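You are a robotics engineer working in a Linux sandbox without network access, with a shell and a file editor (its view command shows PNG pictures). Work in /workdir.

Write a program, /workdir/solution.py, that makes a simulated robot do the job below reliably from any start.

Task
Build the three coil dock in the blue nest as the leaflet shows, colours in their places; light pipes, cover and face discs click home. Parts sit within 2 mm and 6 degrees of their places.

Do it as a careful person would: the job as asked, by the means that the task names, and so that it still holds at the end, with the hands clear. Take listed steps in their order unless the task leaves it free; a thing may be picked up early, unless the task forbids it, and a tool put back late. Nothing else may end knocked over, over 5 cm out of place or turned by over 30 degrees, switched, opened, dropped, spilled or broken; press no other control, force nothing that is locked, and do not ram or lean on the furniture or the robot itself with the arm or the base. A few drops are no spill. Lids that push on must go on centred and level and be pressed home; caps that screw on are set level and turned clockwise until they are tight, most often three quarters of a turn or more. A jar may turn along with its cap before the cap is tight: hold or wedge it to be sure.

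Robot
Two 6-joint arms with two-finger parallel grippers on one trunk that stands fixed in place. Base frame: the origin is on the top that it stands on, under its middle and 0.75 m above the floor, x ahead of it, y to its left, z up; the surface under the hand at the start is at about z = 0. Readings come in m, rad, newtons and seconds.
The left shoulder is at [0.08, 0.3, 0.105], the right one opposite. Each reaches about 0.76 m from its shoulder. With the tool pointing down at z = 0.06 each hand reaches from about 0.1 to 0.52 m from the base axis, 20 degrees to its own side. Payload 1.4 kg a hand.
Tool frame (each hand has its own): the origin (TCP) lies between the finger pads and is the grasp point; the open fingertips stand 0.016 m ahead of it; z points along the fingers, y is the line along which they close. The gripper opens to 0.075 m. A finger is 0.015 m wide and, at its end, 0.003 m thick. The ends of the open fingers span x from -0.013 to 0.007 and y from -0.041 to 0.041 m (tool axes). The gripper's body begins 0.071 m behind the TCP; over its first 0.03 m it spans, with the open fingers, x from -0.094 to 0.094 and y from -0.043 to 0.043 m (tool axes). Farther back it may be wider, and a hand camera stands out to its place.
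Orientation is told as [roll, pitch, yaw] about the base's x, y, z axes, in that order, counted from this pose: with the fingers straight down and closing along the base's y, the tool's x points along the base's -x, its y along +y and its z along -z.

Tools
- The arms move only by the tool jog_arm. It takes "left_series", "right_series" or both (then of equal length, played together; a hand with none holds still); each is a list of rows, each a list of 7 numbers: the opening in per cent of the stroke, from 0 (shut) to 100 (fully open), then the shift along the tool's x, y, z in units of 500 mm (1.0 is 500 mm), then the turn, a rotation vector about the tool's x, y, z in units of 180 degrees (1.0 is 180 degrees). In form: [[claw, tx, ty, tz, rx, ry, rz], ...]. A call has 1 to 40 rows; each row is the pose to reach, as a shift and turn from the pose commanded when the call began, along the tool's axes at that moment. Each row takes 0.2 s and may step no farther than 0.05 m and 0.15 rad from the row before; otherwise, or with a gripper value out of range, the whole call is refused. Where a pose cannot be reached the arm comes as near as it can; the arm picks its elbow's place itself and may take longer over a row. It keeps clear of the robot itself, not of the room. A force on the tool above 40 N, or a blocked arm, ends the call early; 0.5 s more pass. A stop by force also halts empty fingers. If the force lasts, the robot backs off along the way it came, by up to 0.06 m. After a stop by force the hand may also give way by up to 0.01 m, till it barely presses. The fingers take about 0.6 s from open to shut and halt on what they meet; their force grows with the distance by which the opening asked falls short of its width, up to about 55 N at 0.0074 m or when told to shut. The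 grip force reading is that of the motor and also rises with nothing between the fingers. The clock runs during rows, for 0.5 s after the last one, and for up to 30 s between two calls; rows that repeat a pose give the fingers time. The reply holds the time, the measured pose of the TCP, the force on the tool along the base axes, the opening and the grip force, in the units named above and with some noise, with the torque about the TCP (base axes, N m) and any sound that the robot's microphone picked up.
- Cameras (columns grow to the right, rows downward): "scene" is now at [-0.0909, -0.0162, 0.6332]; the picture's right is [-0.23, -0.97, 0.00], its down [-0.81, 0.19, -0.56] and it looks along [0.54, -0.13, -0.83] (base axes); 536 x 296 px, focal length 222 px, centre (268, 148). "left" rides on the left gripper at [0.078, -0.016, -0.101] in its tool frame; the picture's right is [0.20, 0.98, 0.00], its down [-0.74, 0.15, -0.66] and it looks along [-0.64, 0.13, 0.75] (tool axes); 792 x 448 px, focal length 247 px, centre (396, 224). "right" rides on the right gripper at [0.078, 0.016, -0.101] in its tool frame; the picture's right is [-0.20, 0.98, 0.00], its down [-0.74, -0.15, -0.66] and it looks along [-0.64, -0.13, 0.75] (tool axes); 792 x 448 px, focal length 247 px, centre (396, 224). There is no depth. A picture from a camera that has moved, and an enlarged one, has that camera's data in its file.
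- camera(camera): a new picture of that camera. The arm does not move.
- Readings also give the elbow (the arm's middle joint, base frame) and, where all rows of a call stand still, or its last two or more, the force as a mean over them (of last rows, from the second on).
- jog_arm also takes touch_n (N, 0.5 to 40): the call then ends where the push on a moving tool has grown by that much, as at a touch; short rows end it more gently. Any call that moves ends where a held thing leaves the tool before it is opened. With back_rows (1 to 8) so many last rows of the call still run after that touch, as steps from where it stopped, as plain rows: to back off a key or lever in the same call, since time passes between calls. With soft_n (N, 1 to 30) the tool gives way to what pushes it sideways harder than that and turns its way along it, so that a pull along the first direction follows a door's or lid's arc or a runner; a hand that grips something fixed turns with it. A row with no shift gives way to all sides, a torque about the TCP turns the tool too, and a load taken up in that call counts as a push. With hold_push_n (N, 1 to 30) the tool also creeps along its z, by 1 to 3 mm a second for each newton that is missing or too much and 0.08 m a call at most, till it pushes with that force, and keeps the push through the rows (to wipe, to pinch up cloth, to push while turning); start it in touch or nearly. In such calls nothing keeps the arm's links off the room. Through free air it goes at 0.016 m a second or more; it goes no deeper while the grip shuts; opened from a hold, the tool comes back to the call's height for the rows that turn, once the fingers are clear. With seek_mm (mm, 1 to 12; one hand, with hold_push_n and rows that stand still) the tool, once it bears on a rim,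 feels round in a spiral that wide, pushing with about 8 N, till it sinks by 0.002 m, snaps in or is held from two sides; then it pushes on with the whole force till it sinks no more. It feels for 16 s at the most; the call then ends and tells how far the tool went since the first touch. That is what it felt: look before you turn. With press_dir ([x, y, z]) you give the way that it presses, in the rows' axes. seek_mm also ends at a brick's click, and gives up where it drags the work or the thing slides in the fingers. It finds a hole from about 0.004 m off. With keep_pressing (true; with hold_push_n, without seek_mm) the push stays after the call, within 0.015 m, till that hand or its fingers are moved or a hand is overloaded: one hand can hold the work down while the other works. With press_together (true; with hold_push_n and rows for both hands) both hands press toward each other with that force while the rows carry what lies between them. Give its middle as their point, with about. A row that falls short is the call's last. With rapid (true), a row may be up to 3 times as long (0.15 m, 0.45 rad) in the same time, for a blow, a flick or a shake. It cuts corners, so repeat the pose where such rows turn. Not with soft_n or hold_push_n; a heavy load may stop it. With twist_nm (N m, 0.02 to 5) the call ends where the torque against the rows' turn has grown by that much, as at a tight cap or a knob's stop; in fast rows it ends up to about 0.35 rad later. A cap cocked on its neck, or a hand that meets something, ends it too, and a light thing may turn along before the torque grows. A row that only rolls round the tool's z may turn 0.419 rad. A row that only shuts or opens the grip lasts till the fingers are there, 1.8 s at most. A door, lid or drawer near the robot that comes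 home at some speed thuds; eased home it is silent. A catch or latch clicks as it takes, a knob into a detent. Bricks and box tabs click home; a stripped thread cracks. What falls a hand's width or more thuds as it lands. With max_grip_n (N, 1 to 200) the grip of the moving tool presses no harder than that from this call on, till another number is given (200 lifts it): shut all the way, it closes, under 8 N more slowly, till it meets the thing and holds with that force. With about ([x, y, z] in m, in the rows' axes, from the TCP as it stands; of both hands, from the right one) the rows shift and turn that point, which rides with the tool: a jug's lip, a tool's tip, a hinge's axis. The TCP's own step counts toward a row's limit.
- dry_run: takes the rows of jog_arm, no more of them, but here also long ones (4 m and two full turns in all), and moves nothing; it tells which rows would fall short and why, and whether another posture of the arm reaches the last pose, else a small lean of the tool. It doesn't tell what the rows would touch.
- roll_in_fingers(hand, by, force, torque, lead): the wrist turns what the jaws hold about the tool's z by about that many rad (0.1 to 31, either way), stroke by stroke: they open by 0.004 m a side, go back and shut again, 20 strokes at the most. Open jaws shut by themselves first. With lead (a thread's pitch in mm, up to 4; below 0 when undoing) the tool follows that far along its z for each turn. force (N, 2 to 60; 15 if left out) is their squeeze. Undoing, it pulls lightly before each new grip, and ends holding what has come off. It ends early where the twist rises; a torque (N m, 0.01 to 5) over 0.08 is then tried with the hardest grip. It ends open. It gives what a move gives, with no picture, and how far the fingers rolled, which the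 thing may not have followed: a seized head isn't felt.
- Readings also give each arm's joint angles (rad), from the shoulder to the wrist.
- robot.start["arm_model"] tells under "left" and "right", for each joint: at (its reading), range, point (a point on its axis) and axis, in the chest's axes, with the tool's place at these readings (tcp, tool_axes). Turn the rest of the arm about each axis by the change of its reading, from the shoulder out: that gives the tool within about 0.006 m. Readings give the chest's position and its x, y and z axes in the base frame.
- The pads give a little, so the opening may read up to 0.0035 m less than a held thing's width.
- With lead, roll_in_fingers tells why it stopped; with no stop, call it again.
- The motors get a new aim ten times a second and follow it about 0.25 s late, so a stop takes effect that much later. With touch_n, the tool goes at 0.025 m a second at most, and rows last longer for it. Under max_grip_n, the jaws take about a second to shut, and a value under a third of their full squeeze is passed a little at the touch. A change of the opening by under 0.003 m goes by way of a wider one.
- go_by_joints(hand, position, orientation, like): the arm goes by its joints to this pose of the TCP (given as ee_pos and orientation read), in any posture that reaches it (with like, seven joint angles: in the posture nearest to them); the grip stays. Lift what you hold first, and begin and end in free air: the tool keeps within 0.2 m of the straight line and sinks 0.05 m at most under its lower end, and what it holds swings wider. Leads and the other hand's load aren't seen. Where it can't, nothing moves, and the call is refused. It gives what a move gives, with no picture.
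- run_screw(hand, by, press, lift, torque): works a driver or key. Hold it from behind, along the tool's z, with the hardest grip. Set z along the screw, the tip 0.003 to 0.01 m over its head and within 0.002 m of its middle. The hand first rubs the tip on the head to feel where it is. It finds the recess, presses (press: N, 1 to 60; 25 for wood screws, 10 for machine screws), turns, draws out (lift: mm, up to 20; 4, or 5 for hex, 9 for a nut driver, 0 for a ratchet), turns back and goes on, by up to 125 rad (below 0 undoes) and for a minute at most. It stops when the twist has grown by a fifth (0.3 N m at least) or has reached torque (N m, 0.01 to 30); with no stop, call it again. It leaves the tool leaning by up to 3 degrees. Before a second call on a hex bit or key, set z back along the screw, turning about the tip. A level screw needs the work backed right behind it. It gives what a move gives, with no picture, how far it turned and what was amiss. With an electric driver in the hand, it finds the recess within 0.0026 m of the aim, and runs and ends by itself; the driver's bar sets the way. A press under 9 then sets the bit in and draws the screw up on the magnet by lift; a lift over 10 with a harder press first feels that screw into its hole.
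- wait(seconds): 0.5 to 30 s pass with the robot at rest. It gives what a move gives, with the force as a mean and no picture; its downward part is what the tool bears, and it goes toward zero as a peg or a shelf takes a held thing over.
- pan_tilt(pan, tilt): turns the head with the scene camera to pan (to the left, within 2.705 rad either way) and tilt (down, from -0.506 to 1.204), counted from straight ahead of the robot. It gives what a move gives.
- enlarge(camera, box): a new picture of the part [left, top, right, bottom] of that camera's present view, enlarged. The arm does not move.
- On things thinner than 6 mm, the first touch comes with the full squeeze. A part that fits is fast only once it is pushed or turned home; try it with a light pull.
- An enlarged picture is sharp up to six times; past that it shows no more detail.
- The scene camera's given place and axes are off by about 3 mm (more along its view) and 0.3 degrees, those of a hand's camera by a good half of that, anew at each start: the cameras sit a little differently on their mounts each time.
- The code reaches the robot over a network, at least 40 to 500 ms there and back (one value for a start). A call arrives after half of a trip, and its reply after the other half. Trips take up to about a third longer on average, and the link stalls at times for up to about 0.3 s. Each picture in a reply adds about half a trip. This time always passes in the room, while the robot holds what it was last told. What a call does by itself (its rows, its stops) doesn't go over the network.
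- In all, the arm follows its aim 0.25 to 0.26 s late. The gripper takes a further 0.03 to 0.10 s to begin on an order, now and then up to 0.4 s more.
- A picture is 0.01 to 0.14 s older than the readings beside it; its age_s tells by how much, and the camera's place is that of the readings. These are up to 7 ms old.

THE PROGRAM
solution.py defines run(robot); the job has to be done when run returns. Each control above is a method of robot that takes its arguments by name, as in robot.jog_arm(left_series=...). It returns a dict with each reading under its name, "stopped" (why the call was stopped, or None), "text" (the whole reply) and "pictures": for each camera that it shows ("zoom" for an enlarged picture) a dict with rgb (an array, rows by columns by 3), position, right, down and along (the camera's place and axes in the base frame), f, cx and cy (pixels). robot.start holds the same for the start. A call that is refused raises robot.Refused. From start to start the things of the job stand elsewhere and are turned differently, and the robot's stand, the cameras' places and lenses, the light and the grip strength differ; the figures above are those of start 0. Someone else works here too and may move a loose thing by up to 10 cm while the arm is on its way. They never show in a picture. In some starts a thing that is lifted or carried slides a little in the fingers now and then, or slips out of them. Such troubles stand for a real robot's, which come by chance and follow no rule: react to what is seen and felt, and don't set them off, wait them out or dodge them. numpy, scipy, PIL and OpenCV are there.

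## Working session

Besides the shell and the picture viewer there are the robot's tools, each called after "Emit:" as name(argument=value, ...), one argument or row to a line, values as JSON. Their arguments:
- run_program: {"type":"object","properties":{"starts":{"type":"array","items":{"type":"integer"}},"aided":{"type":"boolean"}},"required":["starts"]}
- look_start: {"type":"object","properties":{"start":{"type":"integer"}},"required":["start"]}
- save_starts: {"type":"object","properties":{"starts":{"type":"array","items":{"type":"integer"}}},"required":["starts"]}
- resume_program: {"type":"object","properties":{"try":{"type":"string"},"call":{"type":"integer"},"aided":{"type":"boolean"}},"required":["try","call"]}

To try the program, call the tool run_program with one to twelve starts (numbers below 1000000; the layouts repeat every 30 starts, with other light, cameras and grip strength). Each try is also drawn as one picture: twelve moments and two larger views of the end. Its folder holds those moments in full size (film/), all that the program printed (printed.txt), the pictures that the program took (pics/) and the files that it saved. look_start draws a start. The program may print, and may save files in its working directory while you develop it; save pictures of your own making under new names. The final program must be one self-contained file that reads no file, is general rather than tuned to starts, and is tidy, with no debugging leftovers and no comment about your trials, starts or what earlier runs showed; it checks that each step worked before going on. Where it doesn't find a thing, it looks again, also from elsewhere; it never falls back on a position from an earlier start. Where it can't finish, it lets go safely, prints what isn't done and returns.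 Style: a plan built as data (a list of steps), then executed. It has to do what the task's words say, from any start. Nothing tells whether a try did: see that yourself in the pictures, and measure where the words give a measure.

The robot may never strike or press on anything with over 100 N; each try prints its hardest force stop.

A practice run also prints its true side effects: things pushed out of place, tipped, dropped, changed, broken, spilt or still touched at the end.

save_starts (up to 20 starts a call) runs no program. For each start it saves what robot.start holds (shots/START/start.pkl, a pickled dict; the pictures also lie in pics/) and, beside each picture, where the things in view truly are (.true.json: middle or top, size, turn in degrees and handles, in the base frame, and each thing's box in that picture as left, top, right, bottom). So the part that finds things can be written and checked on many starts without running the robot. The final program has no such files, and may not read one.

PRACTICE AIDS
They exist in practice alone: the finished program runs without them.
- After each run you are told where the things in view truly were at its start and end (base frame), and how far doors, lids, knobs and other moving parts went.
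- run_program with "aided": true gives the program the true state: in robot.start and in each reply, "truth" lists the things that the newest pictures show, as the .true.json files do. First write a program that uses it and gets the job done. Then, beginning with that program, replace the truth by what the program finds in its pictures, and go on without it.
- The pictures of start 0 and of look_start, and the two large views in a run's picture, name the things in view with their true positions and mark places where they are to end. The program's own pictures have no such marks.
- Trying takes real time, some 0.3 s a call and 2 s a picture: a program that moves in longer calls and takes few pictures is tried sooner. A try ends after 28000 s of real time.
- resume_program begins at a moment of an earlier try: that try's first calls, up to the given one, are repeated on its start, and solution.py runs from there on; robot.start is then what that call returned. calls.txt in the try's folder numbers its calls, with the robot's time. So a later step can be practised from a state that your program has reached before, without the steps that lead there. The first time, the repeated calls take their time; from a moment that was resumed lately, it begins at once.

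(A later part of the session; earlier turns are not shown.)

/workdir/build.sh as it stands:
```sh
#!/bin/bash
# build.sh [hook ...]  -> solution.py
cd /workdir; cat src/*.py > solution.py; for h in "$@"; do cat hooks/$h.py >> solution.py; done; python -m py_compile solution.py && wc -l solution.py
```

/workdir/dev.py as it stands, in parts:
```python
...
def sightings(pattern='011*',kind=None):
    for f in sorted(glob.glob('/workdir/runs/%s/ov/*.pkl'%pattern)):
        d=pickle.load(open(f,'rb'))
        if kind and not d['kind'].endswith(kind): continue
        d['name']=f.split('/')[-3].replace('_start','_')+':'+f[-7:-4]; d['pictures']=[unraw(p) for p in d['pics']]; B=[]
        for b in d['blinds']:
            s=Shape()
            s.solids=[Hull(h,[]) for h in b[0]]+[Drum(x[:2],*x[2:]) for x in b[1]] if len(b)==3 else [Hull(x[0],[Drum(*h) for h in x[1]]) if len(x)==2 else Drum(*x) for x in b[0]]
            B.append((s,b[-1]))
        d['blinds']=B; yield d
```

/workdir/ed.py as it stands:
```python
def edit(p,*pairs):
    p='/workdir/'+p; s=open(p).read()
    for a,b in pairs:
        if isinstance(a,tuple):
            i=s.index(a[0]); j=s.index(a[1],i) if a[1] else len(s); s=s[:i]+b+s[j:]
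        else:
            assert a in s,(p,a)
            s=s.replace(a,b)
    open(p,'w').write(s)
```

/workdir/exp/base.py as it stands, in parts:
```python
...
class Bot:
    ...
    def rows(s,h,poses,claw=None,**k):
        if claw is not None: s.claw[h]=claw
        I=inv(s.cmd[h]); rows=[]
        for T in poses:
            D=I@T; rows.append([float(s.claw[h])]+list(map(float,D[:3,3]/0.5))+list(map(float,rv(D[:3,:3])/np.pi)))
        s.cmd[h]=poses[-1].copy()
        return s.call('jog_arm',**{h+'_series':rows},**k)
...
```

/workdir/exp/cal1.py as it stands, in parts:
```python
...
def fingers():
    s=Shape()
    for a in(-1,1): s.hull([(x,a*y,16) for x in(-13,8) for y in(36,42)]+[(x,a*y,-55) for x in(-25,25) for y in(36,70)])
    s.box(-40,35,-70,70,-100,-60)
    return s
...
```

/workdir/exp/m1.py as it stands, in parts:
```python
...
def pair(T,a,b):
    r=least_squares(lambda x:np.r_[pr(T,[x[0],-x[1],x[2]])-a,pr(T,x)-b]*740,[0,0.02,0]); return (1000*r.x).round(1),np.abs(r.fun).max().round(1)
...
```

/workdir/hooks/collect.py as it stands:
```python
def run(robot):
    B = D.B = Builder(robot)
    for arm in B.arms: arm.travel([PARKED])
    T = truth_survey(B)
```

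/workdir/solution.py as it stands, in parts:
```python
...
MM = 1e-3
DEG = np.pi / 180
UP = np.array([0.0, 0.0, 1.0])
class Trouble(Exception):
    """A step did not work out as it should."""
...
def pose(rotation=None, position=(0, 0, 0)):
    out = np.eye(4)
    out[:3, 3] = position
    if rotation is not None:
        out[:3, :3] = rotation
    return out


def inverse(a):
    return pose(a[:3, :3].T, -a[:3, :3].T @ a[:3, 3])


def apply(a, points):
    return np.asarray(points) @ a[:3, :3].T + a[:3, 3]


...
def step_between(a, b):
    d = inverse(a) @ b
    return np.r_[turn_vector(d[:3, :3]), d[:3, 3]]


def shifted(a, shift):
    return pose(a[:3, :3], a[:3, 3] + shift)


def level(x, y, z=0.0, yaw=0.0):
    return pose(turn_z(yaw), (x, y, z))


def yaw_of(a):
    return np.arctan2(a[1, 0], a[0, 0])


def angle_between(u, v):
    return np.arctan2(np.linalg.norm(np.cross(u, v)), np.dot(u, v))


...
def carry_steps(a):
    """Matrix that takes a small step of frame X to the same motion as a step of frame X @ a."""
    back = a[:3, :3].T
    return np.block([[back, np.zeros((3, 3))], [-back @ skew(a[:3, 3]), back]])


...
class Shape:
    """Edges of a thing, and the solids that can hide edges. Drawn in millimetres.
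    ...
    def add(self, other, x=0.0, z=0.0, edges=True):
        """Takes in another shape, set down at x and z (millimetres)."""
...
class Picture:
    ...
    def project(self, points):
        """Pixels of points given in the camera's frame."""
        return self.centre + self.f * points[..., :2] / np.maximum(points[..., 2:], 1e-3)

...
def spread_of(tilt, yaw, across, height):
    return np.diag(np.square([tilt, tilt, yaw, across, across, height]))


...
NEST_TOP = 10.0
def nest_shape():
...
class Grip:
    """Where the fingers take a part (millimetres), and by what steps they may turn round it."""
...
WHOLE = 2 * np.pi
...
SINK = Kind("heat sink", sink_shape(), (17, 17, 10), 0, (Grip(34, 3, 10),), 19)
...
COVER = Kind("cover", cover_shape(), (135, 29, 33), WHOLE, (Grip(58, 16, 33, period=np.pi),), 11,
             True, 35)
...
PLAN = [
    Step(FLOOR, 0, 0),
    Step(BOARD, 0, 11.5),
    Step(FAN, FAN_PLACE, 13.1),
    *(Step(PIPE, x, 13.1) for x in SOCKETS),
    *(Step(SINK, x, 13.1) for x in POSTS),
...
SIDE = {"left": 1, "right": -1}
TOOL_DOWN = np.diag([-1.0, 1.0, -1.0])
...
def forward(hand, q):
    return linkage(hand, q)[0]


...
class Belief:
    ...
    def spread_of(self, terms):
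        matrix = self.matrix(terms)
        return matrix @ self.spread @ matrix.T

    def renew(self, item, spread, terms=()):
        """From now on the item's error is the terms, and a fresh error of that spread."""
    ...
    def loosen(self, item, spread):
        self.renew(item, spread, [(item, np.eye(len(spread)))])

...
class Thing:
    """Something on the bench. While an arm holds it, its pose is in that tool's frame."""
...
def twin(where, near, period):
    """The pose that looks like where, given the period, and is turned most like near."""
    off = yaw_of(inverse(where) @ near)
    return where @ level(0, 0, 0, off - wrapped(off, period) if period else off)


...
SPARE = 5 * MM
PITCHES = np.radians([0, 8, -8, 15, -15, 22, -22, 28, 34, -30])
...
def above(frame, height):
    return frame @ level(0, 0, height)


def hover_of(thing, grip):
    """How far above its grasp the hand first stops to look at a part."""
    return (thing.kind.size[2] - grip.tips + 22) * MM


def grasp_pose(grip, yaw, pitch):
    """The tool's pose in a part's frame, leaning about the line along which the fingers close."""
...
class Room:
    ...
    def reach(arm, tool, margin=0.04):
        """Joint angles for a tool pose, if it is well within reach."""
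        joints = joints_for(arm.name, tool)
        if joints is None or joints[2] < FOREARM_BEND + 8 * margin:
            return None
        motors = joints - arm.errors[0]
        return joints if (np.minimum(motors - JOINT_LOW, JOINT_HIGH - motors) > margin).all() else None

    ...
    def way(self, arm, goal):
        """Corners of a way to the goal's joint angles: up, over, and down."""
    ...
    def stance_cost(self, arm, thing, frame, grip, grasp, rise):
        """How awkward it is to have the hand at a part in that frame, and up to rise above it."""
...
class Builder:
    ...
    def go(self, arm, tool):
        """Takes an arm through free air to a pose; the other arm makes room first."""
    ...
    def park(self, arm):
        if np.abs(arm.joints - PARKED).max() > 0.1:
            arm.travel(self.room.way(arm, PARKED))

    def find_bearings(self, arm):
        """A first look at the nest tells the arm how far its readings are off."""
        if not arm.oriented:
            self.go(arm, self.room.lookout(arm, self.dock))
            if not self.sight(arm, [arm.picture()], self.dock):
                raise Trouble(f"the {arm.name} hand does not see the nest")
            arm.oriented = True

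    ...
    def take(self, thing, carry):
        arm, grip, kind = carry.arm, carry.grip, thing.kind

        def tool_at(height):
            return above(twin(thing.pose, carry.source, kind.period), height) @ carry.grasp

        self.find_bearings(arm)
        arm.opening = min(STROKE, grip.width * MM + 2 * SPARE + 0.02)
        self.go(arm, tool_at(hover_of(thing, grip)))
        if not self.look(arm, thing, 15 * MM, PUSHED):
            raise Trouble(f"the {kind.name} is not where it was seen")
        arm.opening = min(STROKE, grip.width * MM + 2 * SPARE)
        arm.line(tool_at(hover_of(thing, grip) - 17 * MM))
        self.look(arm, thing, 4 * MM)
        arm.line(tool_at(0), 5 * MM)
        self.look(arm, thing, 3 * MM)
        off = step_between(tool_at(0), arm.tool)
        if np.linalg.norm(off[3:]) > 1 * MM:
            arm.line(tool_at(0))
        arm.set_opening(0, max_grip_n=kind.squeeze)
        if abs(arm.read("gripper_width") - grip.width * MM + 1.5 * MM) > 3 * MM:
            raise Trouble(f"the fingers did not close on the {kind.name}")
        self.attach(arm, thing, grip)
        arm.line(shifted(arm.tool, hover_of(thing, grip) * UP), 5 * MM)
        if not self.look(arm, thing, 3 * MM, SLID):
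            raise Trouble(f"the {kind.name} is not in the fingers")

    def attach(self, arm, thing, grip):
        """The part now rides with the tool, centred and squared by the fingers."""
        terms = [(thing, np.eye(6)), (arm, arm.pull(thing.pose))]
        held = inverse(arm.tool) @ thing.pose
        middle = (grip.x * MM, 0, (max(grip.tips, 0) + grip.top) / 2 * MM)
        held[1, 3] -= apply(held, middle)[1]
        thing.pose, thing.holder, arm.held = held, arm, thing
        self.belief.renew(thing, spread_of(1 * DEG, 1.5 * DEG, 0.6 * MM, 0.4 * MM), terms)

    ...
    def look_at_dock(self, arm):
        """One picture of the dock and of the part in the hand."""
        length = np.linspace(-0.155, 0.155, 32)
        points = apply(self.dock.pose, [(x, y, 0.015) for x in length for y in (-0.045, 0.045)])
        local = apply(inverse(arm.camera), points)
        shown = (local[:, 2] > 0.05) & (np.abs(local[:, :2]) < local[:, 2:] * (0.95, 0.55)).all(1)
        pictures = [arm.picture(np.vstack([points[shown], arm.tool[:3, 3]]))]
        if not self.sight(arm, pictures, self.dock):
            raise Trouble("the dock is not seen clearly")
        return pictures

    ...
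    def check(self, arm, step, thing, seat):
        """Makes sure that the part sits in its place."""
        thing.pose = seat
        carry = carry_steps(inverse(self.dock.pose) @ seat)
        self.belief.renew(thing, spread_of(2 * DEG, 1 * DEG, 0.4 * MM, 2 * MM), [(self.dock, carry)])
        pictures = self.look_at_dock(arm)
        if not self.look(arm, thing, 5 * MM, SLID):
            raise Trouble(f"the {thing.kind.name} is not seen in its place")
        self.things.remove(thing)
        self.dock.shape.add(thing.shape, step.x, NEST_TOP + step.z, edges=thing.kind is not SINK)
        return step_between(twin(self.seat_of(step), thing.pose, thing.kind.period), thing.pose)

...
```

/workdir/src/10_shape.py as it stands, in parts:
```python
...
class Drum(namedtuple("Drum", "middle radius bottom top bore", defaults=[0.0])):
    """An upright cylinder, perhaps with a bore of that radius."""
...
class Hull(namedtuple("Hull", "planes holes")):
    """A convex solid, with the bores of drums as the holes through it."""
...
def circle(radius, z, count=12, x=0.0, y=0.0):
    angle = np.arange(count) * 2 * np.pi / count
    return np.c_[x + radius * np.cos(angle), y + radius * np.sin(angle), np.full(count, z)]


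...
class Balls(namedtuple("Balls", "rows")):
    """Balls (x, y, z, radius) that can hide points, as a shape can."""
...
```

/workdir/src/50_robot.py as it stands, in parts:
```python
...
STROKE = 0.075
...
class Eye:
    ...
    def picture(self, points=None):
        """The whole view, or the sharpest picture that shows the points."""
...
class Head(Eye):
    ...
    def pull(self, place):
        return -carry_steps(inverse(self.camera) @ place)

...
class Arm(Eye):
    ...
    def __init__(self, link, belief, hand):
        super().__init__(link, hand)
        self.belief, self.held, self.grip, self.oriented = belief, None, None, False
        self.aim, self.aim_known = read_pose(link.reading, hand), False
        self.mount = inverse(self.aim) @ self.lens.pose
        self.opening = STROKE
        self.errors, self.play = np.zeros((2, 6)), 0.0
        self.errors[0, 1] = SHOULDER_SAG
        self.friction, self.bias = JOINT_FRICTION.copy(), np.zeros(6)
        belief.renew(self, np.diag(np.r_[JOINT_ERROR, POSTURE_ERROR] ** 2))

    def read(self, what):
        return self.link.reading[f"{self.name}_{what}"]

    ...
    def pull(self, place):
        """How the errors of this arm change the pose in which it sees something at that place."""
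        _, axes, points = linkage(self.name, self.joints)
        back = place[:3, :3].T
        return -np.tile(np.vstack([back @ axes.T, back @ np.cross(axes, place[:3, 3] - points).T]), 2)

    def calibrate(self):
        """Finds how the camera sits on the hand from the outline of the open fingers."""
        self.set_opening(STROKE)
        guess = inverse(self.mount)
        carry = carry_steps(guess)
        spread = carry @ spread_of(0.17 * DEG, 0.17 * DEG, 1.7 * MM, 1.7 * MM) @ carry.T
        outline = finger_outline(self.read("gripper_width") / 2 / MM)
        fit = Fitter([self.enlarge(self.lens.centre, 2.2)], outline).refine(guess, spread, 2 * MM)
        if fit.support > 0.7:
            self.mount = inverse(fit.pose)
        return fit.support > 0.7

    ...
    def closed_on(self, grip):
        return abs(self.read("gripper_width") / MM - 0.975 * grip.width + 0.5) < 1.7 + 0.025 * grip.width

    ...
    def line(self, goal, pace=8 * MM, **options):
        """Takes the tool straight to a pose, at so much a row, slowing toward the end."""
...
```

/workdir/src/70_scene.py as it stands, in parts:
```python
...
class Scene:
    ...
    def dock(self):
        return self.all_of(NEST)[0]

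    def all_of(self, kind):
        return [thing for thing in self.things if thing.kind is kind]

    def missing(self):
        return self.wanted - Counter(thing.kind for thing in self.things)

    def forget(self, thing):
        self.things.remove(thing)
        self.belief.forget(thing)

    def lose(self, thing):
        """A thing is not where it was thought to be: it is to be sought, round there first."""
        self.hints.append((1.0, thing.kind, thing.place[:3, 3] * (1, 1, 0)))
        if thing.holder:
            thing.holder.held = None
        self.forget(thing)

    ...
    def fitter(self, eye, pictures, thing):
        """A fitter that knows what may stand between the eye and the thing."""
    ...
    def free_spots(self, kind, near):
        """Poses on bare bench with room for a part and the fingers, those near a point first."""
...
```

```bash
cd /workdir && cat > src/80_work.py <<'E'


# ---------------------------------------------------------------- the work

ATTEMPTS = 6
PUSHED = spread_of(1 * DEG, 6 * DEG, 8 * MM, 2 * MM)
SEATED = spread_of(0.7 * DEG, 0.7 * DEG, 0.4 * MM, 0.7 * MM)
UNSEATED = spread_of(6 * DEG, 3 * DEG, 2 * MM, 4 * MM)
SLID = np.diag(np.square([1 * DEG, 7 * DEG, 3 * DEG, 3 * MM, 0.5 * MM, 3 * MM]))


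def misfit(kind, seat, place):
    """How far a part is from its seat at its worst end: sideways, and in height."""
    step = step_between(twin(seat, place, kind.period), place)
    length, width = np.array(kind.size[:2]) * MM
    return (np.linalg.norm(step[3:5]) + abs(step[2]) * length,
            abs(step[5]) + np.hypot(step[0] * width, step[1] * length))


class Builder(Scene):
    """Carries out the steps of the plan."""

    # ---- taking and leaving a part

    def see_held(self, arm, pictures=None):
        """Finds out how the part lies in the fingers; it may have slid."""
        thing = arm.held
        carry = carry_steps(thing.pose)
        doubt = carry @ SLID @ carry.T
        if not (pictures and self.sight(arm, pictures, thing, doubt)
                or self.look(arm, thing, 4 * MM, doubt) or self.look(arm, thing, 12 * MM, 5 * doubt)):
            raise Trouble(f"the {thing.kind.name} is not seen in the fingers")

    def approach(self, carry):
        """Brings the open hand over a part and looks. Tells whether it lies as the plan had it."""
        arm, thing, kind = carry.arm, carry.thing, carry.thing.kind
        self.find_bearings(arm)
        arm.opening = min(STROKE, carry.grip.width * MM + 2 * SPARE + 0.02)
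        height = hover_of(thing, carry.grip)
        tool = above(carry.source, height) @ carry.grasp
        self.go(arm, tool)
        if not self.look(arm, thing, 15 * MM, PUSHED, least=0.7):
            self.lose(thing)
            raise Trouble(f"the {kind.name} is not where it was seen")
        off = step_between(carry.source, twin(thing.pose, carry.source, kind.period))
        return np.abs(off[:3]).max() < 4 * DEG and np.abs(off[3:]).max() < 12 * MM

    def take(self, carry):
        arm, grip, thing, kind = carry.arm, carry.grip, carry.thing, carry.thing.kind
        hover, opening = hover_of(thing, grip), min(STROKE, grip.width * MM + 2 * SPARE)

        def tool_at(height):
            return above(twin(thing.pose, carry.source, kind.period), height) @ carry.grasp

        arm.opening = opening
        for height, margin in ((hover - 17 * MM, 5 * MM), (1.5 * MM if grip.push else 0, 3 * MM)):
            arm.line(tool_at(height), 5 * MM)
            if not self.look(arm, thing, margin):
                self.lose(thing)
                raise Trouble(f"the {kind.name} has moved")
        if grip.push or np.linalg.norm(step_between(tool_at(0), arm.tool)[3:]) > 1 * MM:
            arm.line(tool_at(0), push=grip.push, free=not grip.push)
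        if (arm.tool - tool_at(0))[2, 3] > 2 * MM:
            raise Trouble(f"the fingers do not get down beside the {kind.name}")
        arm.set_opening(0, max_grip_n=kind.squeeze)
        if not arm.closed_on(grip):
            arm.set_opening(opening)
            self.belief.loosen(thing, PUSHED / 4)
            raise Trouble(f"the fingers did not close on the {kind.name}")
        self.attach(arm, thing, grip)
        arm.rise(hover)
        self.see_held(arm)

    def attach(self, arm, thing, grip):
        """The part now rides with the tool, centred and squared by the fingers."""
        terms = [(thing, np.eye(6)), (arm, arm.pull(thing.pose))]
        held = inverse(arm.tool) @ thing.pose
        middle = (grip.x * MM, 0, (max(grip.tips, 0) + grip.top) / 2 * MM)
        held[1, 3] -= apply(held, middle)[1]
        thing.pose, thing.holder, arm.held, arm.grip = held, arm, thing, grip
        self.belief.renew(thing, spread_of(1 * DEG, 1.5 * DEG, 0.6 * MM, 0.4 * MM), terms)

    def let_go(self, arm):
        """Opens the fingers a little and lifts them over the part."""
        thing, place = arm.held, arm.held.place
        self.belief.renew(thing, spread_of(1 * DEG, 1 * DEG, 1 * MM, 1 * MM),
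                          [(thing, np.eye(6)), (arm, -arm.pull(place))])
        thing.pose, thing.holder, arm.held = place, None, None
        arm.set_opening(arm.grip.width * MM + 8 * MM)
        arm.rise(hover_of(thing, arm.grip) - 6 * MM)

    def set_down(self, arm, tool):
        """Stands the part on the bench, about where it would be with the tool in that pose."""
        thing, height = arm.held, 20 * MM

        def tool_at(rise):
            place = tool @ thing.pose
            return level(*place[:2, 3], rise, yaw_of(place)) @ inverse(thing.pose)

        self.go(arm, tool_at(height))
        self.see_held(arm)
        arm.line(tool_at(0), 3 * MM, free=False, push=4)
        self.let_go(arm)

    def set_aside(self, arm):
        """Stands the part on a free spot of the bench that the arm can reach as it holds it."""
        thing, grasp = arm.held, inverse(arm.held.pose)
        for spot in self.free_spots(thing.kind, thing.place[:3, 3]):
            frames = [spot @ level(0, 0, 0, yaw) for yaw in np.arange(0, WHOLE, thing.kind.period or 15 * DEG)]
            costs = [self.room.stance_cost(arm, thing, above(frame, max(0, 1 - arm.grip.tips) * MM), arm.grip,
                                           grasp, 25 * MM) for frame in frames]
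            if min(costs) < 4:
                return self.set_down(arm, frames[np.argmin(costs)] @ grasp)
        raise Trouble(f"there is no room to put the {thing.kind.name} down")

    # ---- bringing a part to its seat

    def seat_of(self, step):
        return self.dock.pose @ level(step.x * MM, 0, (NEST_TOP + step.z) * MM)

    def clearance(self, step):
        """How high over its seat a part is clear of its guides and of the dock."""
        over_all = self.dock.shape.bounds[1, 2] - (NEST_TOP + step.z) * MM
        return max(step.kind.entry * MM, over_all if step.kind.size[0] > 100 else 0)

    def on_dock(self, thing):
        return (np.abs(apply(inverse(self.dock.pose), thing.pose[:3, 3])[:2]) < (0.15, 0.04)).all()

    def relay(self, thing, target, rise):
        """A carry to a spot on the bench from which a part can be brought on to the target."""
        options, tried = [], []
        for spot in self.free_spots(thing.kind, 0.6 * target[:3, 3] + 0.4 * thing.pose[:3, 3]):
            if any(np.abs(step_between(spot, other) / np.repeat([0.4, 0.06], 3)).max() < 1 for other in tried):
                continue
            tried.append(spot)
            first = self.room.carry(thing, thing.pose, spot, 25 * MM)
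            onward = first and self.room.carry(thing, spot, target, rise)
            if onward:
                options.append((first.cost + onward.cost, first))
            if len(options) > 2 or len(tried) > 40:
                break
        return min(options, key=lambda option: option[0])[1] if options else None

    def fetch(self, step):
        """Takes up a part for the step, by way of the bench if no arm can do the whole way."""
        kind, target = step.kind, above(self.seat_of(step), step.kind.drop * MM)
        rise = self.clearance(step) + 14 * MM
        if self.missing()[kind]:
            self.survey()
        things = [thing for thing in self.all_of(kind) if self.on_dock(thing)] or self.all_of(kind)
        for _ in range(5):
            direct = list(filter(None, (self.room.carry(thing, thing.pose, target, rise) for thing in things)))
            carry = (min(direct, key=lambda carry: carry.cost) if direct else
                     next(filter(None, (self.relay(thing, target, rise) for thing in things)), None))
            if carry is None:
                raise Trouble(f"no {kind.name} is found that an arm can bring")
            things = [carry.thing]
            if self.approach(carry):
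                self.take(carry)
                if direct:
                    return carry
                self.set_down(carry.arm, carry.target @ carry.grasp)
        raise Trouble(f"the {kind.name} does not lie still")

    # ---- seating a part

    def see_dock(self, arm):
        """One picture of the dock, and of the part in the hand, to learn where the dock is."""
        length = np.linspace(-0.155, 0.155, 32)
        points = apply(self.dock.pose, [(x, y, 0.015) for x in length for y in (-0.045, 0.045)])
        local = apply(inverse(arm.camera), points)
        shown = (local[:, 2] > 0.05) & (np.abs(local[:, :2]) < local[:, 2:] * (0.95, 0.55)).all(1)
        hidden = arm.held and arm.held.kind.size[0] > 100
        for _ in range(2):
            pictures = [arm.picture(None if hidden else np.vstack([points[shown], arm.tool[:3, 3]]))]
            if self.sight(arm, pictures, self.dock):
                return pictures
        raise Trouble("the dock is not seen clearly")

    def insert(self, step, carry):
        """Lines the part up over its seat and lowers it in. Tells whether it went all the way."""
        arm, thing, kind = carry.arm, carry.thing, step.kind
        clear, drop = self.clearance(step), kind.drop * MM

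        def seat():
            return twin(self.seat_of(step), carry.target @ carry.grasp @ thing.pose, kind.period)

        def tool_at(height):
            return above(seat(), height) @ inverse(thing.pose)

        def look():
            self.see_held(arm, self.see_dock(arm))
            return misfit(kind, seat(), thing.place)

        if thing.place[2, 3] > seat()[2, 3] + clear + 8 * MM or not self.on_dock(Thing(kind, thing.place)):
            if kind is COVER:
                self.peep(arm, tool_at(clear + 14 * MM))
            self.go(arm, tool_at(clear + 14 * MM))
            look()
        arm.line(tool_at(clear + 4 * MM), 4 * MM)
        for turn_of in range(5):
            if look()[0] < 0.6 * MM + 0.002 * kind.size[0] * MM and (turn_of or clear <= kind.entry * MM):
                break
            arm.line(tool_at((kind.entry + 3) * MM), 4 * MM)
        depth = max(drop, (kind.entry - 5) * MM)
        arm.line(tool_at(depth), 2 * MM, free=False)
        if depth > drop + 3 * MM and look()[1] > depth + 2.5 * MM:
            return False
        self.link.snapped = False
        arm.line(tool_at(drop), 3 * MM, free=False, push=0 if drop else 3)
        if kind.spots:
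            for push in (8, 15):
                if not self.link.snapped:
                    arm.line(tool_at(0), free=False, push=push)
            arm.line(tool_at(0), free=False)
        return self.link.snapped or look()[1] < drop + (4 if kind.spots else 2.2) * MM

    def peep(self, arm, tool):
        """Stops beside the dock on the way in, while the part in the hand does not yet hide it."""
        for side in sorted((-1, 1), key=lambda side: side * tool[:3, 1] @ self.dock.pose[:3, 1] * SIDE[arm.name]):
            beside = shifted(tool, side * 0.06 * self.dock.pose[:3, 1])
            if self.room.reach(arm, beside) is not None:
                self.go(arm, beside)
                self.see_dock(arm)
                return

    def press_home(self, arm, step, thing):
        """Presses on a part with the shut fingers until it snaps in."""
        kind = thing.kind
        arm.rise(10 * MM)
        for push, x in itertools.product((15, 28), kind.spots):
            grip = Grip(0, kind.size[2], kind.size[2] + 0.5, x)
            grasps = (grasp_pose(grip, yaw, pitch) for pitch in PITCHES[:7] for yaw in np.arange(0, WHOLE, 30 * DEG))
            costs = [(self.room.stance_cost(arm, thing, self.seat_of(step), grip, grasp, 25 * MM)
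                      + 5 * grasp[2, 0] ** 2, grasp) for grasp in grasps]
            cost, grasp = min(costs, key=lambda pair: pair[0])
            if self.link.snapped or cost == np.inf:
                continue
            arm.opening = 0
            self.go(arm, above(self.seat_of(step), 15 * MM) @ grasp)
            self.see_dock(arm)
            arm.line(above(self.seat_of(step), 4 * MM) @ grasp, 4 * MM)
            arm.line(self.seat_of(step) @ grasp, 2 * MM, free=False, push=push)
            arm.opening = 0
            arm.rise(25 * MM)
        arm.set_opening(0.04)

    def check(self, arm, step, thing):
        """Makes sure by eye that the part lies in its seat."""
        thing.pose = twin(self.seat_of(step), thing.pose, thing.kind.period)
        self.belief.renew(thing, SEATED, [(self.dock, carry_steps(inverse(self.dock.pose) @ thing.pose))])
        self.see_dock(arm)
        if not self.look(arm, thing, 5 * MM, UNSEATED):
            self.lose(thing)
            raise Trouble(f"the {thing.kind.name} is not seen in its place")
        aside, high = misfit(thing.kind, self.seat_of(step), thing.pose)
        if aside > 2 * MM or high > (4.5 if thing.kind.spots and not self.link.snapped else 3) * MM:
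            raise Trouble(f"the {thing.kind.name} does not sit right")

    def fit(self, step):
        carry = self.fetch(step)
        arm, thing, kind = carry.arm, carry.thing, step.kind
        if not any(self.insert(step, carry) for _ in range(4)):
            raise Trouble(f"the {kind.name} does not go in")
        self.let_go(arm)
        self.check(arm, step, thing)
        if kind.spots and not self.link.snapped:
            self.press_home(arm, step, thing)
            self.check(arm, step, thing)
            if not self.link.snapped:
                raise Trouble(f"the {kind.name} has not clicked home")
        self.forget(thing)
        self.wanted[kind] -= 1
        self.dock.shape.add(thing.shape, step.x, NEST_TOP + step.z, edges=kind is not SINK)
        arm.rise(max(0, self.dock.shape.bounds[1, 2] + 0.025 - arm.tool[2, 3]))

    # ---- going through the plan

    def recover(self):
        """After some trouble, gets both hands clear and empty."""
        for arm in self.arms:
            if arm.held and not (arm.set_opening(0) and arm.closed_on(arm.grip)):
                self.lose(arm.held)
            if arm.tool[2, 3] < 0.12:
                self.room.spurned.append(arm.tool)
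                arm.rise(30 * MM)
            if arm.held:
                self.set_aside(arm)

    def persist(self, job, *arguments):
        """Does a job, beginning it again after any trouble."""
        for attempt in range(ATTEMPTS):
            try:
                if attempt:
                    self.recover()
                return job(*arguments)
            except Trouble as trouble:
                print(f"Trouble: {trouble}.")
        raise Trouble(f"gave up after {ATTEMPTS} attempts")

    def prepare(self):
        for arm in self.arms:
            if not arm.calibrated and not arm.calibrate():
                raise Trouble(f"the {arm.name} hand's camera does not see its fingers")
        self.survey()
        self.dock.shape = nest_shape()

    def withdraw(self):
        self.recover()
        for arm in self.arms:
            self.park(arm)


def run(robot):
    builder, done = Builder(robot), 0
    try:
        builder.persist(builder.prepare)
        for step in PLAN:
            builder.persist(builder.fit, step)
            done += 1
    except Trouble as trouble:
        print(f"Stopped: {trouble}.")
    try:
        builder.persist(builder.withdraw)
    except Trouble:
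        print("The hands could not be withdrawn.")
    left = ", ".join(step.kind.name for step in PLAN[done:])
    print(f"Not fitted: {left}." if left else "The dock is built.")
E
python - <<'E'
import sys; sys.path.insert(0,'/workdir')
from ed import edit
edit('src/50_robot.py',
('self.belief, self.held, self.grip, self.oriented = belief, None, None, False','self.belief, self.held, self.grip = belief, None, None\n        self.calibrated = self.oriented = False'),
('''            self.mount = inverse(fit.pose)
        return fit.support > 0.7''','''            self.mount, self.calibrated = inverse(fit.pose), True
        return self.calibrated'''))
E
cat > hooks/log.py <<'E'


# ======================= development hooks (not part of the final program)
import pickle, time, os, traceback, json
np.set_printoptions(precision=2, suppress=True, linewidth=220)
LOG = open("log.txt", "w", buffering=1); os.makedirs("ov", exist_ok=True); T0 = time.time()
class D: calls = 0; n = 0; B = None; last_truth = []; fits = []; scans = 0
def log(*a): print("[%d %.0fs]" % (D.calls, time.time() - T0), *a, file=LOG)
def fmt(s): return "r(%.1f %.1f %.1f) t(%.1f %.1f %.1f)" % (*(s[:3] / DEG), *(s[3:] / MM))
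def raw(p): return dict(png=cv2.imencode(".jpg", p.rgb, [cv2.IMWRITE_JPEG_QUALITY, 97])[1], f=p.f, c=p.centre, pose=p.pose)
def wrap(cls):
    def deco(f):
        old = getattr(cls, f.__name__); setattr(cls, f.__name__, lambda *a, **k: f(old, *a, **k))
    return deco
def print(*a, _p=print, **k):
    if k: _p(*a, **k)
    else: _p(*a); log("PRINT", *a)
@wrap(Link)
def call(old, self, control, **k):
    r = old(self, control, **k); D.calls += 1
    if "truth" in r and r["truth"]: D.last_truth = r["truth"]["things"] if isinstance(r["truth"], dict) else r["truth"]
    extra = [l for l in r["text"].split("\n") if not l.startswith(("time_s", "left_", "right_", "chest", "head pan", "left joints", "right joints", "taken")) and "times; it has" not in l and l.strip()]
    if extra or r.get("stopped"): log("  !!", control, r.get("stopped"), extra)
    return r
def overlay(fitter, where):
    seen = list(fitter.seen(where)); p, rows = max(seen, key=lambda s: len(s[1])) if seen else (fitter.pictures[0], np.zeros((0, 12)))
    im = (255 * (p.rgb / 255.) ** .7).astype("uint8").copy()
    for u, v in p.project(apply(where, rows[:, :3])):
        cv2.circle(im, (int((u - .5) * 16), int((v - .5) * 16)), 14, (255, 0, 0), -1, cv2.LINE_AA, 4)
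    return im, p
@wrap(Fitter)
def locate(old, self, guess, spread):
    f = old(self, guess, spread); D.fits.append((self, guess, spread, f)); return f
@wrap(Scene)
def sight(old, self, eye, pictures, thing, *a, **k):
    D.fits = []; D.B = self; t = time.process_time(); r = old(self, eye, pictures, thing, *a, **k); D.n += 1
    F, g, sp, f = D.fits[-1] if r is None or r is D.fits[-1][3] else D.fits[0]
    log("  see#%d" % D.n, eye.name, thing.kind.name, "HELD" if thing.holder else "", "OK" if r else "FAIL", " ".join("%.2f" % x[3].support for x in D.fits), "n=%d" % f.count, fmt(f.step), "cpu %.1f" % (time.process_time() - t))
    im, p = overlay(F, f.pose); D.fits = []
    cv2.imwrite("ov/%03d.jpg" % D.n, im[..., ::-1], [cv2.IMWRITE_JPEG_QUALITY, 85])
    plain = lambda x: tuple(plain(y) for y in x) if isinstance(x, tuple) else [plain(y) for y in x] if isinstance(x, list) else x
    pickle.dump(dict(kind=thing.kind.name, held=bool(thing.holder), pics=[raw(p)], guess=g, spread=sp, pose=f.pose, support=f.support, eye=eye.name, camera=eye.camera,
                     blinds=[(s.rows if isinstance(s, Balls) else plain(s.solids), w) for s, w in F.blinds], tool=inverse(eye.mount) if eye is not self.head else None), open("ov/%03d.pkl" % D.n, "wb"))
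    return r
@wrap(Scene)
def try_out(old, self, eye, pictures, kind, where):
    m = old(self, eye, pictures, kind, where); D.fits = []
    if m > .55: log("  try", eye.name, kind.name, np.round(where[:2, 3], 3), "yaw %.0f" % (yaw_of(where) / DEG), "%.2f" % m)
    return m
@wrap(Eye)
def tiles(old, self, points):
    r = old(self, points); D.scans += 1; pickle.dump(dict(eye=self.name, camera=self.camera, pics=[raw(p) for p in r]), open("scan%d.pkl" % D.scans, "wb")); log("SCAN", D.scans, self.name, len(r)); return r
@wrap(Scene)
def survey(old, self):
    old(self); log("SURVEYED missing", [k.name for k in self.missing().elements()])
    if D.scans < 12: log("  things", [(t.kind.name[:7], *np.round(t.pose[:2, 3], 2).tolist()) for t in self.things])
@wrap(Arm)
def follow(old, self, path, push=0.0, free=True, **k):
    before = self.motors; r = old(self, path, push, free, **k)
    goal = forward(self.name, path[-1]); e = self.tool[:3, 3] - goal[:3, 3]
    F = r.get(self.name + "_mean force", r[self.name + "_ft_force"])
    log("  move", self.name, "n=%d" % len(path), "push %g" % push if push else "", "at", np.round(self.tool[:3, 3] / MM, 1), "err", np.round(e / MM, 1), "dq", np.round((self.joints - path[-1]) * 1e3).astype(int), "F", np.round(F, 0), "w %.1f" % (self.read("gripper_width") / MM))
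    return r
@wrap(Arm)
def set_opening(old, self, o, **k):
    r = old(self, o, **k); log("  grip", self.name, "%.1f -> %.1f" % (o / MM, self.read("gripper_width") / MM), "N", self.read("finger_force")); return r
@wrap(Builder)
def approach(old, self, c):
    t = c.source @ c.grasp; u = c.target @ c.grasp
    log("TAKE", c.thing.kind.name, c.thing.pose[:3, 3].round(3).tolist(), "tilt %.0f" % (angle_between(c.source[:3, 2], UP) / DEG), "to", c.target[:3, 3].round(3).tolist(), c.arm.name, "cost %.1f" % c.cost, "pitch %.0f" % (np.arcsin(-c.grasp[2, 0]) / DEG), "yaw %.0f -> %.0f" % (yaw_of(t @ pose(TOOL_DOWN)) / DEG, yaw_of(u @ pose(TOOL_DOWN)) / DEG))
    return old(self, c)
@wrap(Builder)
def insert(old, self, step, c):
    r = old(self, step, c); log("INSERT", step.kind.name, r, "snap" if self.link.snapped and step.kind.spots else "", fmt(step_between(twin(self.seat_of(step), c.thing.place, step.kind.period), c.thing.place))); return r
@wrap(Builder)
def check(old, self, arm, step, thing):
    try: old(self, arm, step, thing)
    finally: log("CHECK", thing.kind.name, fmt(step_between(twin(self.seat_of(step), thing.pose, thing.kind.period), thing.pose)))
@wrap(Builder)
def press_home(old, self, *a): log("PRESS"); return old(self, *a)
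@wrap(Builder)
def set_down(old, self, *a): log("SETDOWN"); return old(self, *a)
_run = run
def run(robot):
    try: _run(robot)
    except Exception: log(traceback.format_exc()); print("CRASH")
    log("END cpu %.0f" % time.process_time())
E
python - <<'E'
import sys; sys.path.insert(0,'/workdir')
from ed import edit
edit('dev.py',(("        for b in d['blinds']:","        d['blinds']=B"),"""        for b in d['blinds']:
            s=Shape()
            if isinstance(b[0],np.ndarray): s=Balls(b[0])
            else: s.solids=[Hull(h,[]) for h in b[0]]+[Drum(x[:2],*x[2:]) for x in b[1]] if len(b)==3 else [Hull(x[0],[Drum(*h) for h in x[1]]) if len(x)==2 else Drum(*x) for x in b[0]]
            B.append((s,b[-1]))
"""))
E
rm hooks/aided.py hooks/collect.py; ./build.sh log; python -m pyflakes solution.py 2>/dev/null | head; df -h /workdir | tail -1
```

```text
2141 solution.py
/dev/vda        252G  3.2G   78G   4% /
```

Emit:
run_program(
  starts=[50,60,62,67],
)

```text
start 50: the program ran to its end; ended at 1284 s after 588 calls; force stops 0; side effects: none; picture: runs/013_start50/film.png
truly, at the start (base frame, m): dock floor middle [0.17, 0.138, 0.016], turned -83.0 degrees; green circuit board middle [0.335, 0.255, 0.018], turned -90.0 degrees; small fan middle [0.508, -0.383, 0.007], turned -130.0 degrees; finned heat sink middle [0.389, -0.537, 0.005], turned 168.0 degrees; ferrite disc middle [0.237, -0.305, 0.016], turned -90.0 degrees; blue rimmed coil middle [0.313, -0.38, 0.017], turned -90.0 degrees; finned heat sink middle [0.178, -0.171, 0.005], turned 132.0 degrees; ferrite disc middle [0.237, -0.38, 0.016], turned -90.0 degrees; yellow rimmed coil middle [0.313, -0.455, 0.017], turned -90.0 degrees; finned heat sink middle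 [0.523, -0.298, 0.005], turned 124.0 degrees; red rimmed coil middle [0.313, -0.305, 0.017], turned -90.0 degrees; light pipe middle [0.416, -0.028, 0.012], turned -27.0 degrees; light pipe middle [0.389, -0.147, 0.012], turned 130.0 degrees; light pipe middle [0.466, -0.373, 0.012], turned -119.0 degrees; white dock cover middle [0.526, 0.318, 0.017], turned 50.0 degrees; black face disc middle [0.23, -0.582, 0.005], turned -164.0 degrees
truly, at the end (base frame, m): dock floor middle [0.3, -0.07, 0.026], turned -90.0 degrees; green circuit board middle [0.301, -0.07, 0.026], turned -90.0 degrees; ferrite disc middle [0.3, -0.146, 0.035], turned 16.0 degrees; blue rimmed coil middle [0.301, 0.001, 0.038], turned 46.0 degrees; ferrite disc middle [0.3, -0.073, 0.035], turned 15.0 degrees; yellow rimmed coil middle [0.301, -0.073, 0.038], turned -16.0 degrees; ferrite disc middle [0.301, 0.002, 0.035], turned 61.0 degrees; red rimmed coil middle [0.3, -0.146, 0.038], turned -60.0 degrees; light pipe middle [0.3, -0.183, 0.036], turned -175.0 degrees; light pipe middle [0.301, -0.035, 0.036], turned 146.0 degrees; light pipe middle [0.301, -0.109, 0.036], turned 31.0 degrees; white dock cover middle [0.3, -0.07, 0.031], turned -90.0 degrees; black face disc middle [0.3, 0.002, 0.048], turned -29.0 degrees; grey face disc middle [0.3, -0.072, 0.048], turned -25.0 degrees; pink face disc middle [0.3, -0.146, 0.048], turned 161.0 degrees
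Trouble: the light pipe has not clicked home.
Trouble: the dock is not seen clearly.
The dock is built.

start 60: the program ran to its end; ended at 1091 s after 578 calls; force stops 0; side effects: none; picture: runs/013_start60/film.png
truly, at the start (base frame, m): dock floor middle [0.237, 0.04, 0.027], turned -170.0 degrees; green circuit board middle [0.335, 0.305, 0.018], turned -90.0 degrees; small fan middle [0.49, -0.266, 0.007], turned 81.0 degrees; finned heat sink middle [0.436, 0.02, 0.005], turned -46.0 degrees; ferrite disc middle [0.237, -0.255, 0.016], turned -90.0 degrees; blue rimmed coil middle [0.313, -0.33, 0.017], turned -90.0 degrees; finned heat sink middle [0.473, -0.457, 0.005], turned 108.0 degrees; ferrite disc middle [0.237, -0.33, 0.016], turned -90.0 degrees; yellow rimmed coil middle [0.313, -0.405, 0.017], turned -90.0 degrees; finned heat sink middle [0.405, -0.208, 0.005], turned 7.0 degrees; red rimmed coil middle [0.313, -0.255, 0.017], turned -90.0 degrees; light pipe middle [0.447, -0.066, 0.012], turned -143.0 degrees; white dock cover middle [0.444, 0.26, 0.017], turned -88.0 degrees; black face disc middle [0.27, -0.515, 0.005], turned -108.0 degrees; grey face disc middle [0.142, -0.109, 0.005], turned -3.0 degrees; pink face disc middle [0.171, -0.201, 0.005], turned 85.0 degrees
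truly, at the end (base frame, m): dock floor middle [0.3, -0.02, 0.026], turned -90.0 degrees; green circuit board middle [0.301, -0.02, 0.026], turned -90.0 degrees; ferrite disc middle [0.301, -0.022, 0.035], turned -11.0 degrees; blue rimmed coil middle [0.301, 0.052, 0.038], turned -132.0 degrees; ferrite disc middle [0.3, -0.096, 0.035], turned 18.0 degrees; yellow rimmed coil middle [0.3, -0.022, 0.038], turned -13.0 degrees; ferrite disc middle [0.301, 0.052, 0.035], turned 61.0 degrees; red rimmed coil middle [0.301, -0.096, 0.038], turned -60.0 degrees; light pipe middle [0.301, -0.059, 0.036], turned 171.0 degrees; light pipe middle [0.3, 0.015, 0.036], turned -115.0 degrees; light pipe middle [0.301, -0.133, 0.036], turned -42.0 degrees; white dock cover middle [0.3, -0.02, 0.031], turned -90.0 degrees; black face disc middle [0.3, 0.052, 0.048], turned 27.0 degrees; grey face disc middle [0.3, -0.022, 0.048], turned 11.0 degrees; pink face disc middle [0.3, -0.096, 0.048], turned 175.0 degrees
Trouble: the fingers do not get down beside the floor.
Trouble: the light pipe has not clicked home.
The dock is built.

start 62: the program ran to its end; ended at 2995 s after 1466 calls; force stops 0; side effects: none; picture: runs/013_start62/film.png
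truly, at the start (base frame, m): dock floor middle [0.189, 0.357, 0.027], turned 73.0 degrees; green circuit board middle [0.316, 0.407, 0.018], turned -91.0 degrees; small fan middle [0.518, -0.355, 0.007], turned -173.0 degrees; finned heat sink middle [0.522, -0.214, 0.005], turned -32.0 degrees; ferrite disc middle [0.237, -0.155, 0.016], turned -90.0 degrees; blue rimmed coil middle [0.313, -0.23, 0.017], turned -90.0 degrees; finned heat sink middle [0.471, 0.048, 0.005], turned 113.0 degrees; ferrite disc middle [0.237, -0.23, 0.016], turned -90.0 degrees; yellow rimmed coil middle [0.313, -0.305, 0.017], turned -90.0 degrees; finned heat sink middle [0.39, 0.108, 0.005], turned 7.0 degrees; ferrite disc middle [0.237, -0.305, 0.016], turned -90.0 degrees; red rimmed coil middle [0.313, -0.155, 0.017], turned -90.0 degrees; white dock cover middle [0.5, 0.494, 0.017], turned -91.0 degrees; black face disc middle [0.432, -0.08, 0.005], turned 21.0 degrees; grey face disc middle [0.151, -0.203, 0.005], turned 32.0 degrees; pink face disc middle [0.408, -0.462, 0.005], turned 160.0 degrees
truly, at the end (base frame, m): dock floor middle [0.3, 0.08, 0.026], turned -90.0 degrees; green circuit board middle [0.3, 0.079, 0.026], turned -90.0 degrees; small fan middle [0.3, 0.193, 0.03], turned -90.0 degrees; finned heat sink middle [0.299, 0.004, 0.029], turned 12.0 degrees; ferrite disc middle [0.3, 0.151, 0.035], turned 149.0 degrees; blue rimmed coil middle [0.313, -0.23, 0.017], turned -90.0 degrees; finned heat sink middle [0.3, 0.077, 0.029], turned -167.0 degrees; yellow rimmed coil middle [0.313, -0.305, 0.017], turned -90.0 degrees; finned heat sink middle [0.3, 0.151, 0.029], turned -31.0 degrees; ferrite disc middle [0.3, 0.078, 0.037], turned 18.0 degrees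; red rimmed coil middle [0.313, -0.155, 0.017], turned -90.0 degrees; light pipe middle [0.3, 0.114, 0.036], turned 118.0 degrees; white dock cover middle [0.5, 0.494, 0.017], turned -91.0 degrees; black face disc middle [0.432, -0.08, 0.005], turned 21.0 degrees; grey face disc middle [0.151, -0.203, 0.005], turned 32.0 degrees; pink face disc middle [0.408, -0.462, 0.005], turned 160.0 degrees
Trouble: the fan is not where it was seen.
Trouble: the ferrite does not sit right.
Trouble: the fingers did not close on the ferrite.
Trouble: the fingers did not close on the ferrite.
Trouble: the ferrite is not where it was seen.
Trouble: no ferrite is found that an arm can bring.
Trouble: no ferrite is found that an arm can bring.
Trouble: no ferrite is found that an arm can bring.
Trouble: no ferrite is found that an arm can bring.
Trouble: no ferrite is found that an arm can bring.
Trouble: no ferrite is found that an arm can bring.
Stopped: gave up after 6 attempts.
Not fitted: ferrite, blue coil, yellow coil, red coil, cover, black face disc, grey face disc, pink face disc.

start 67: the program ran to its end; ended at 253 s after 198 calls; force stops 0; side effects: none; picture: runs/013_start67/film.png
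truly, at the start (base frame, m): dock floor middle [0.22, 0.379, 0.027], turned 97.0 degrees; green circuit board middle [0.333, 0.554, 0.018], turned -89.0 degrees; small fan middle [0.157, -0.22, 0.007], turned 27.0 degrees; finned heat sink middle [0.539, -0.028, 0.005], turned -88.0 degrees; ferrite disc middle [0.237, -0.005, 0.016], turned -90.0 degrees; blue rimmed coil middle [0.313, -0.08, 0.017], turned -90.0 degrees; finned heat sink middle [0.451, 0.328, 0.005], turned 111.0 degrees; ferrite disc middle [0.237, -0.08, 0.016], turned -90.0 degrees; yellow rimmed coil middle [0.313, -0.155, 0.017], turned -90.0 degrees; finned heat sink middle [0.414, -0.088, 0.005], turned 134.0 degrees; ferrite disc middle [0.237, -0.155, 0.016], turned -90.0 degrees; red rimmed coil middle [0.313, -0.005, 0.017], turned -90.0 degrees; light pipe middle [0.441, 0.205, 0.012], turned 24.0 degrees; light pipe middle [0.443, 0.088, 0.012], turned -176.0 degrees; white dock cover middle [0.447, 0.554, 0.017], turned 97.0 degrees; black face disc middle [0.287, -0.293, 0.005], turned -13.0 degrees
truly, at the end (base frame, m): dock floor middle [0.22, 0.379, 0.027], turned 97.0 degrees; green circuit board middle [0.333, 0.554, 0.018], turned -89.0 degrees; small fan middle [0.157, -0.22, 0.007], turned 27.0 degrees; finned heat sink middle [0.539, -0.028, 0.005], turned -88.0 degrees; ferrite disc middle [0.237, -0.005, 0.016], turned -90.0 degrees; blue rimmed coil middle [0.313, -0.08, 0.017], turned -90.0 degrees; finned heat sink middle [0.451, 0.328, 0.005], turned 111.0 degrees; ferrite disc middle [0.237, -0.08, 0.016], turned -90.0 degrees; yellow rimmed coil middle [0.313, -0.155, 0.017], turned -90.0 degrees; finned heat sink middle [0.414, -0.088, 0.005], turned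 134.0 degrees; ferrite disc middle [0.237, -0.155, 0.016], turned -90.0 degrees; red rimmed coil middle [0.313, -0.005, 0.017], turned -90.0 degrees; light pipe middle [0.213, 0.22, 0.012], turned 139.0 degrees; light pipe middle [0.441, 0.205, 0.012], turned 24.0 degrees; light pipe middle [0.443, 0.088, 0.012], turned -176.0 degrees; white dock cover middle [0.447, 0.554, 0.017], turned 97.0 degrees
Trouble: the right hand does not see the nest.
Trouble: the right hand does not see the nest.
Trouble: the right hand does not see the nest.
Trouble: the right hand does not see the nest.
Trouble: the right hand does not see the nest.
Trouble: the right hand does not see the nest.
Stopped: gave up after 6 attempts.
Not fitted: floor, board, fan, light pipe, light pipe, light pipe, heat sink, heat sink, heat sink, ferrite, ferrite, ferrite, blue coil, yellow coil, red coil, cover, black face disc, grey face disc, pink face disc.
```

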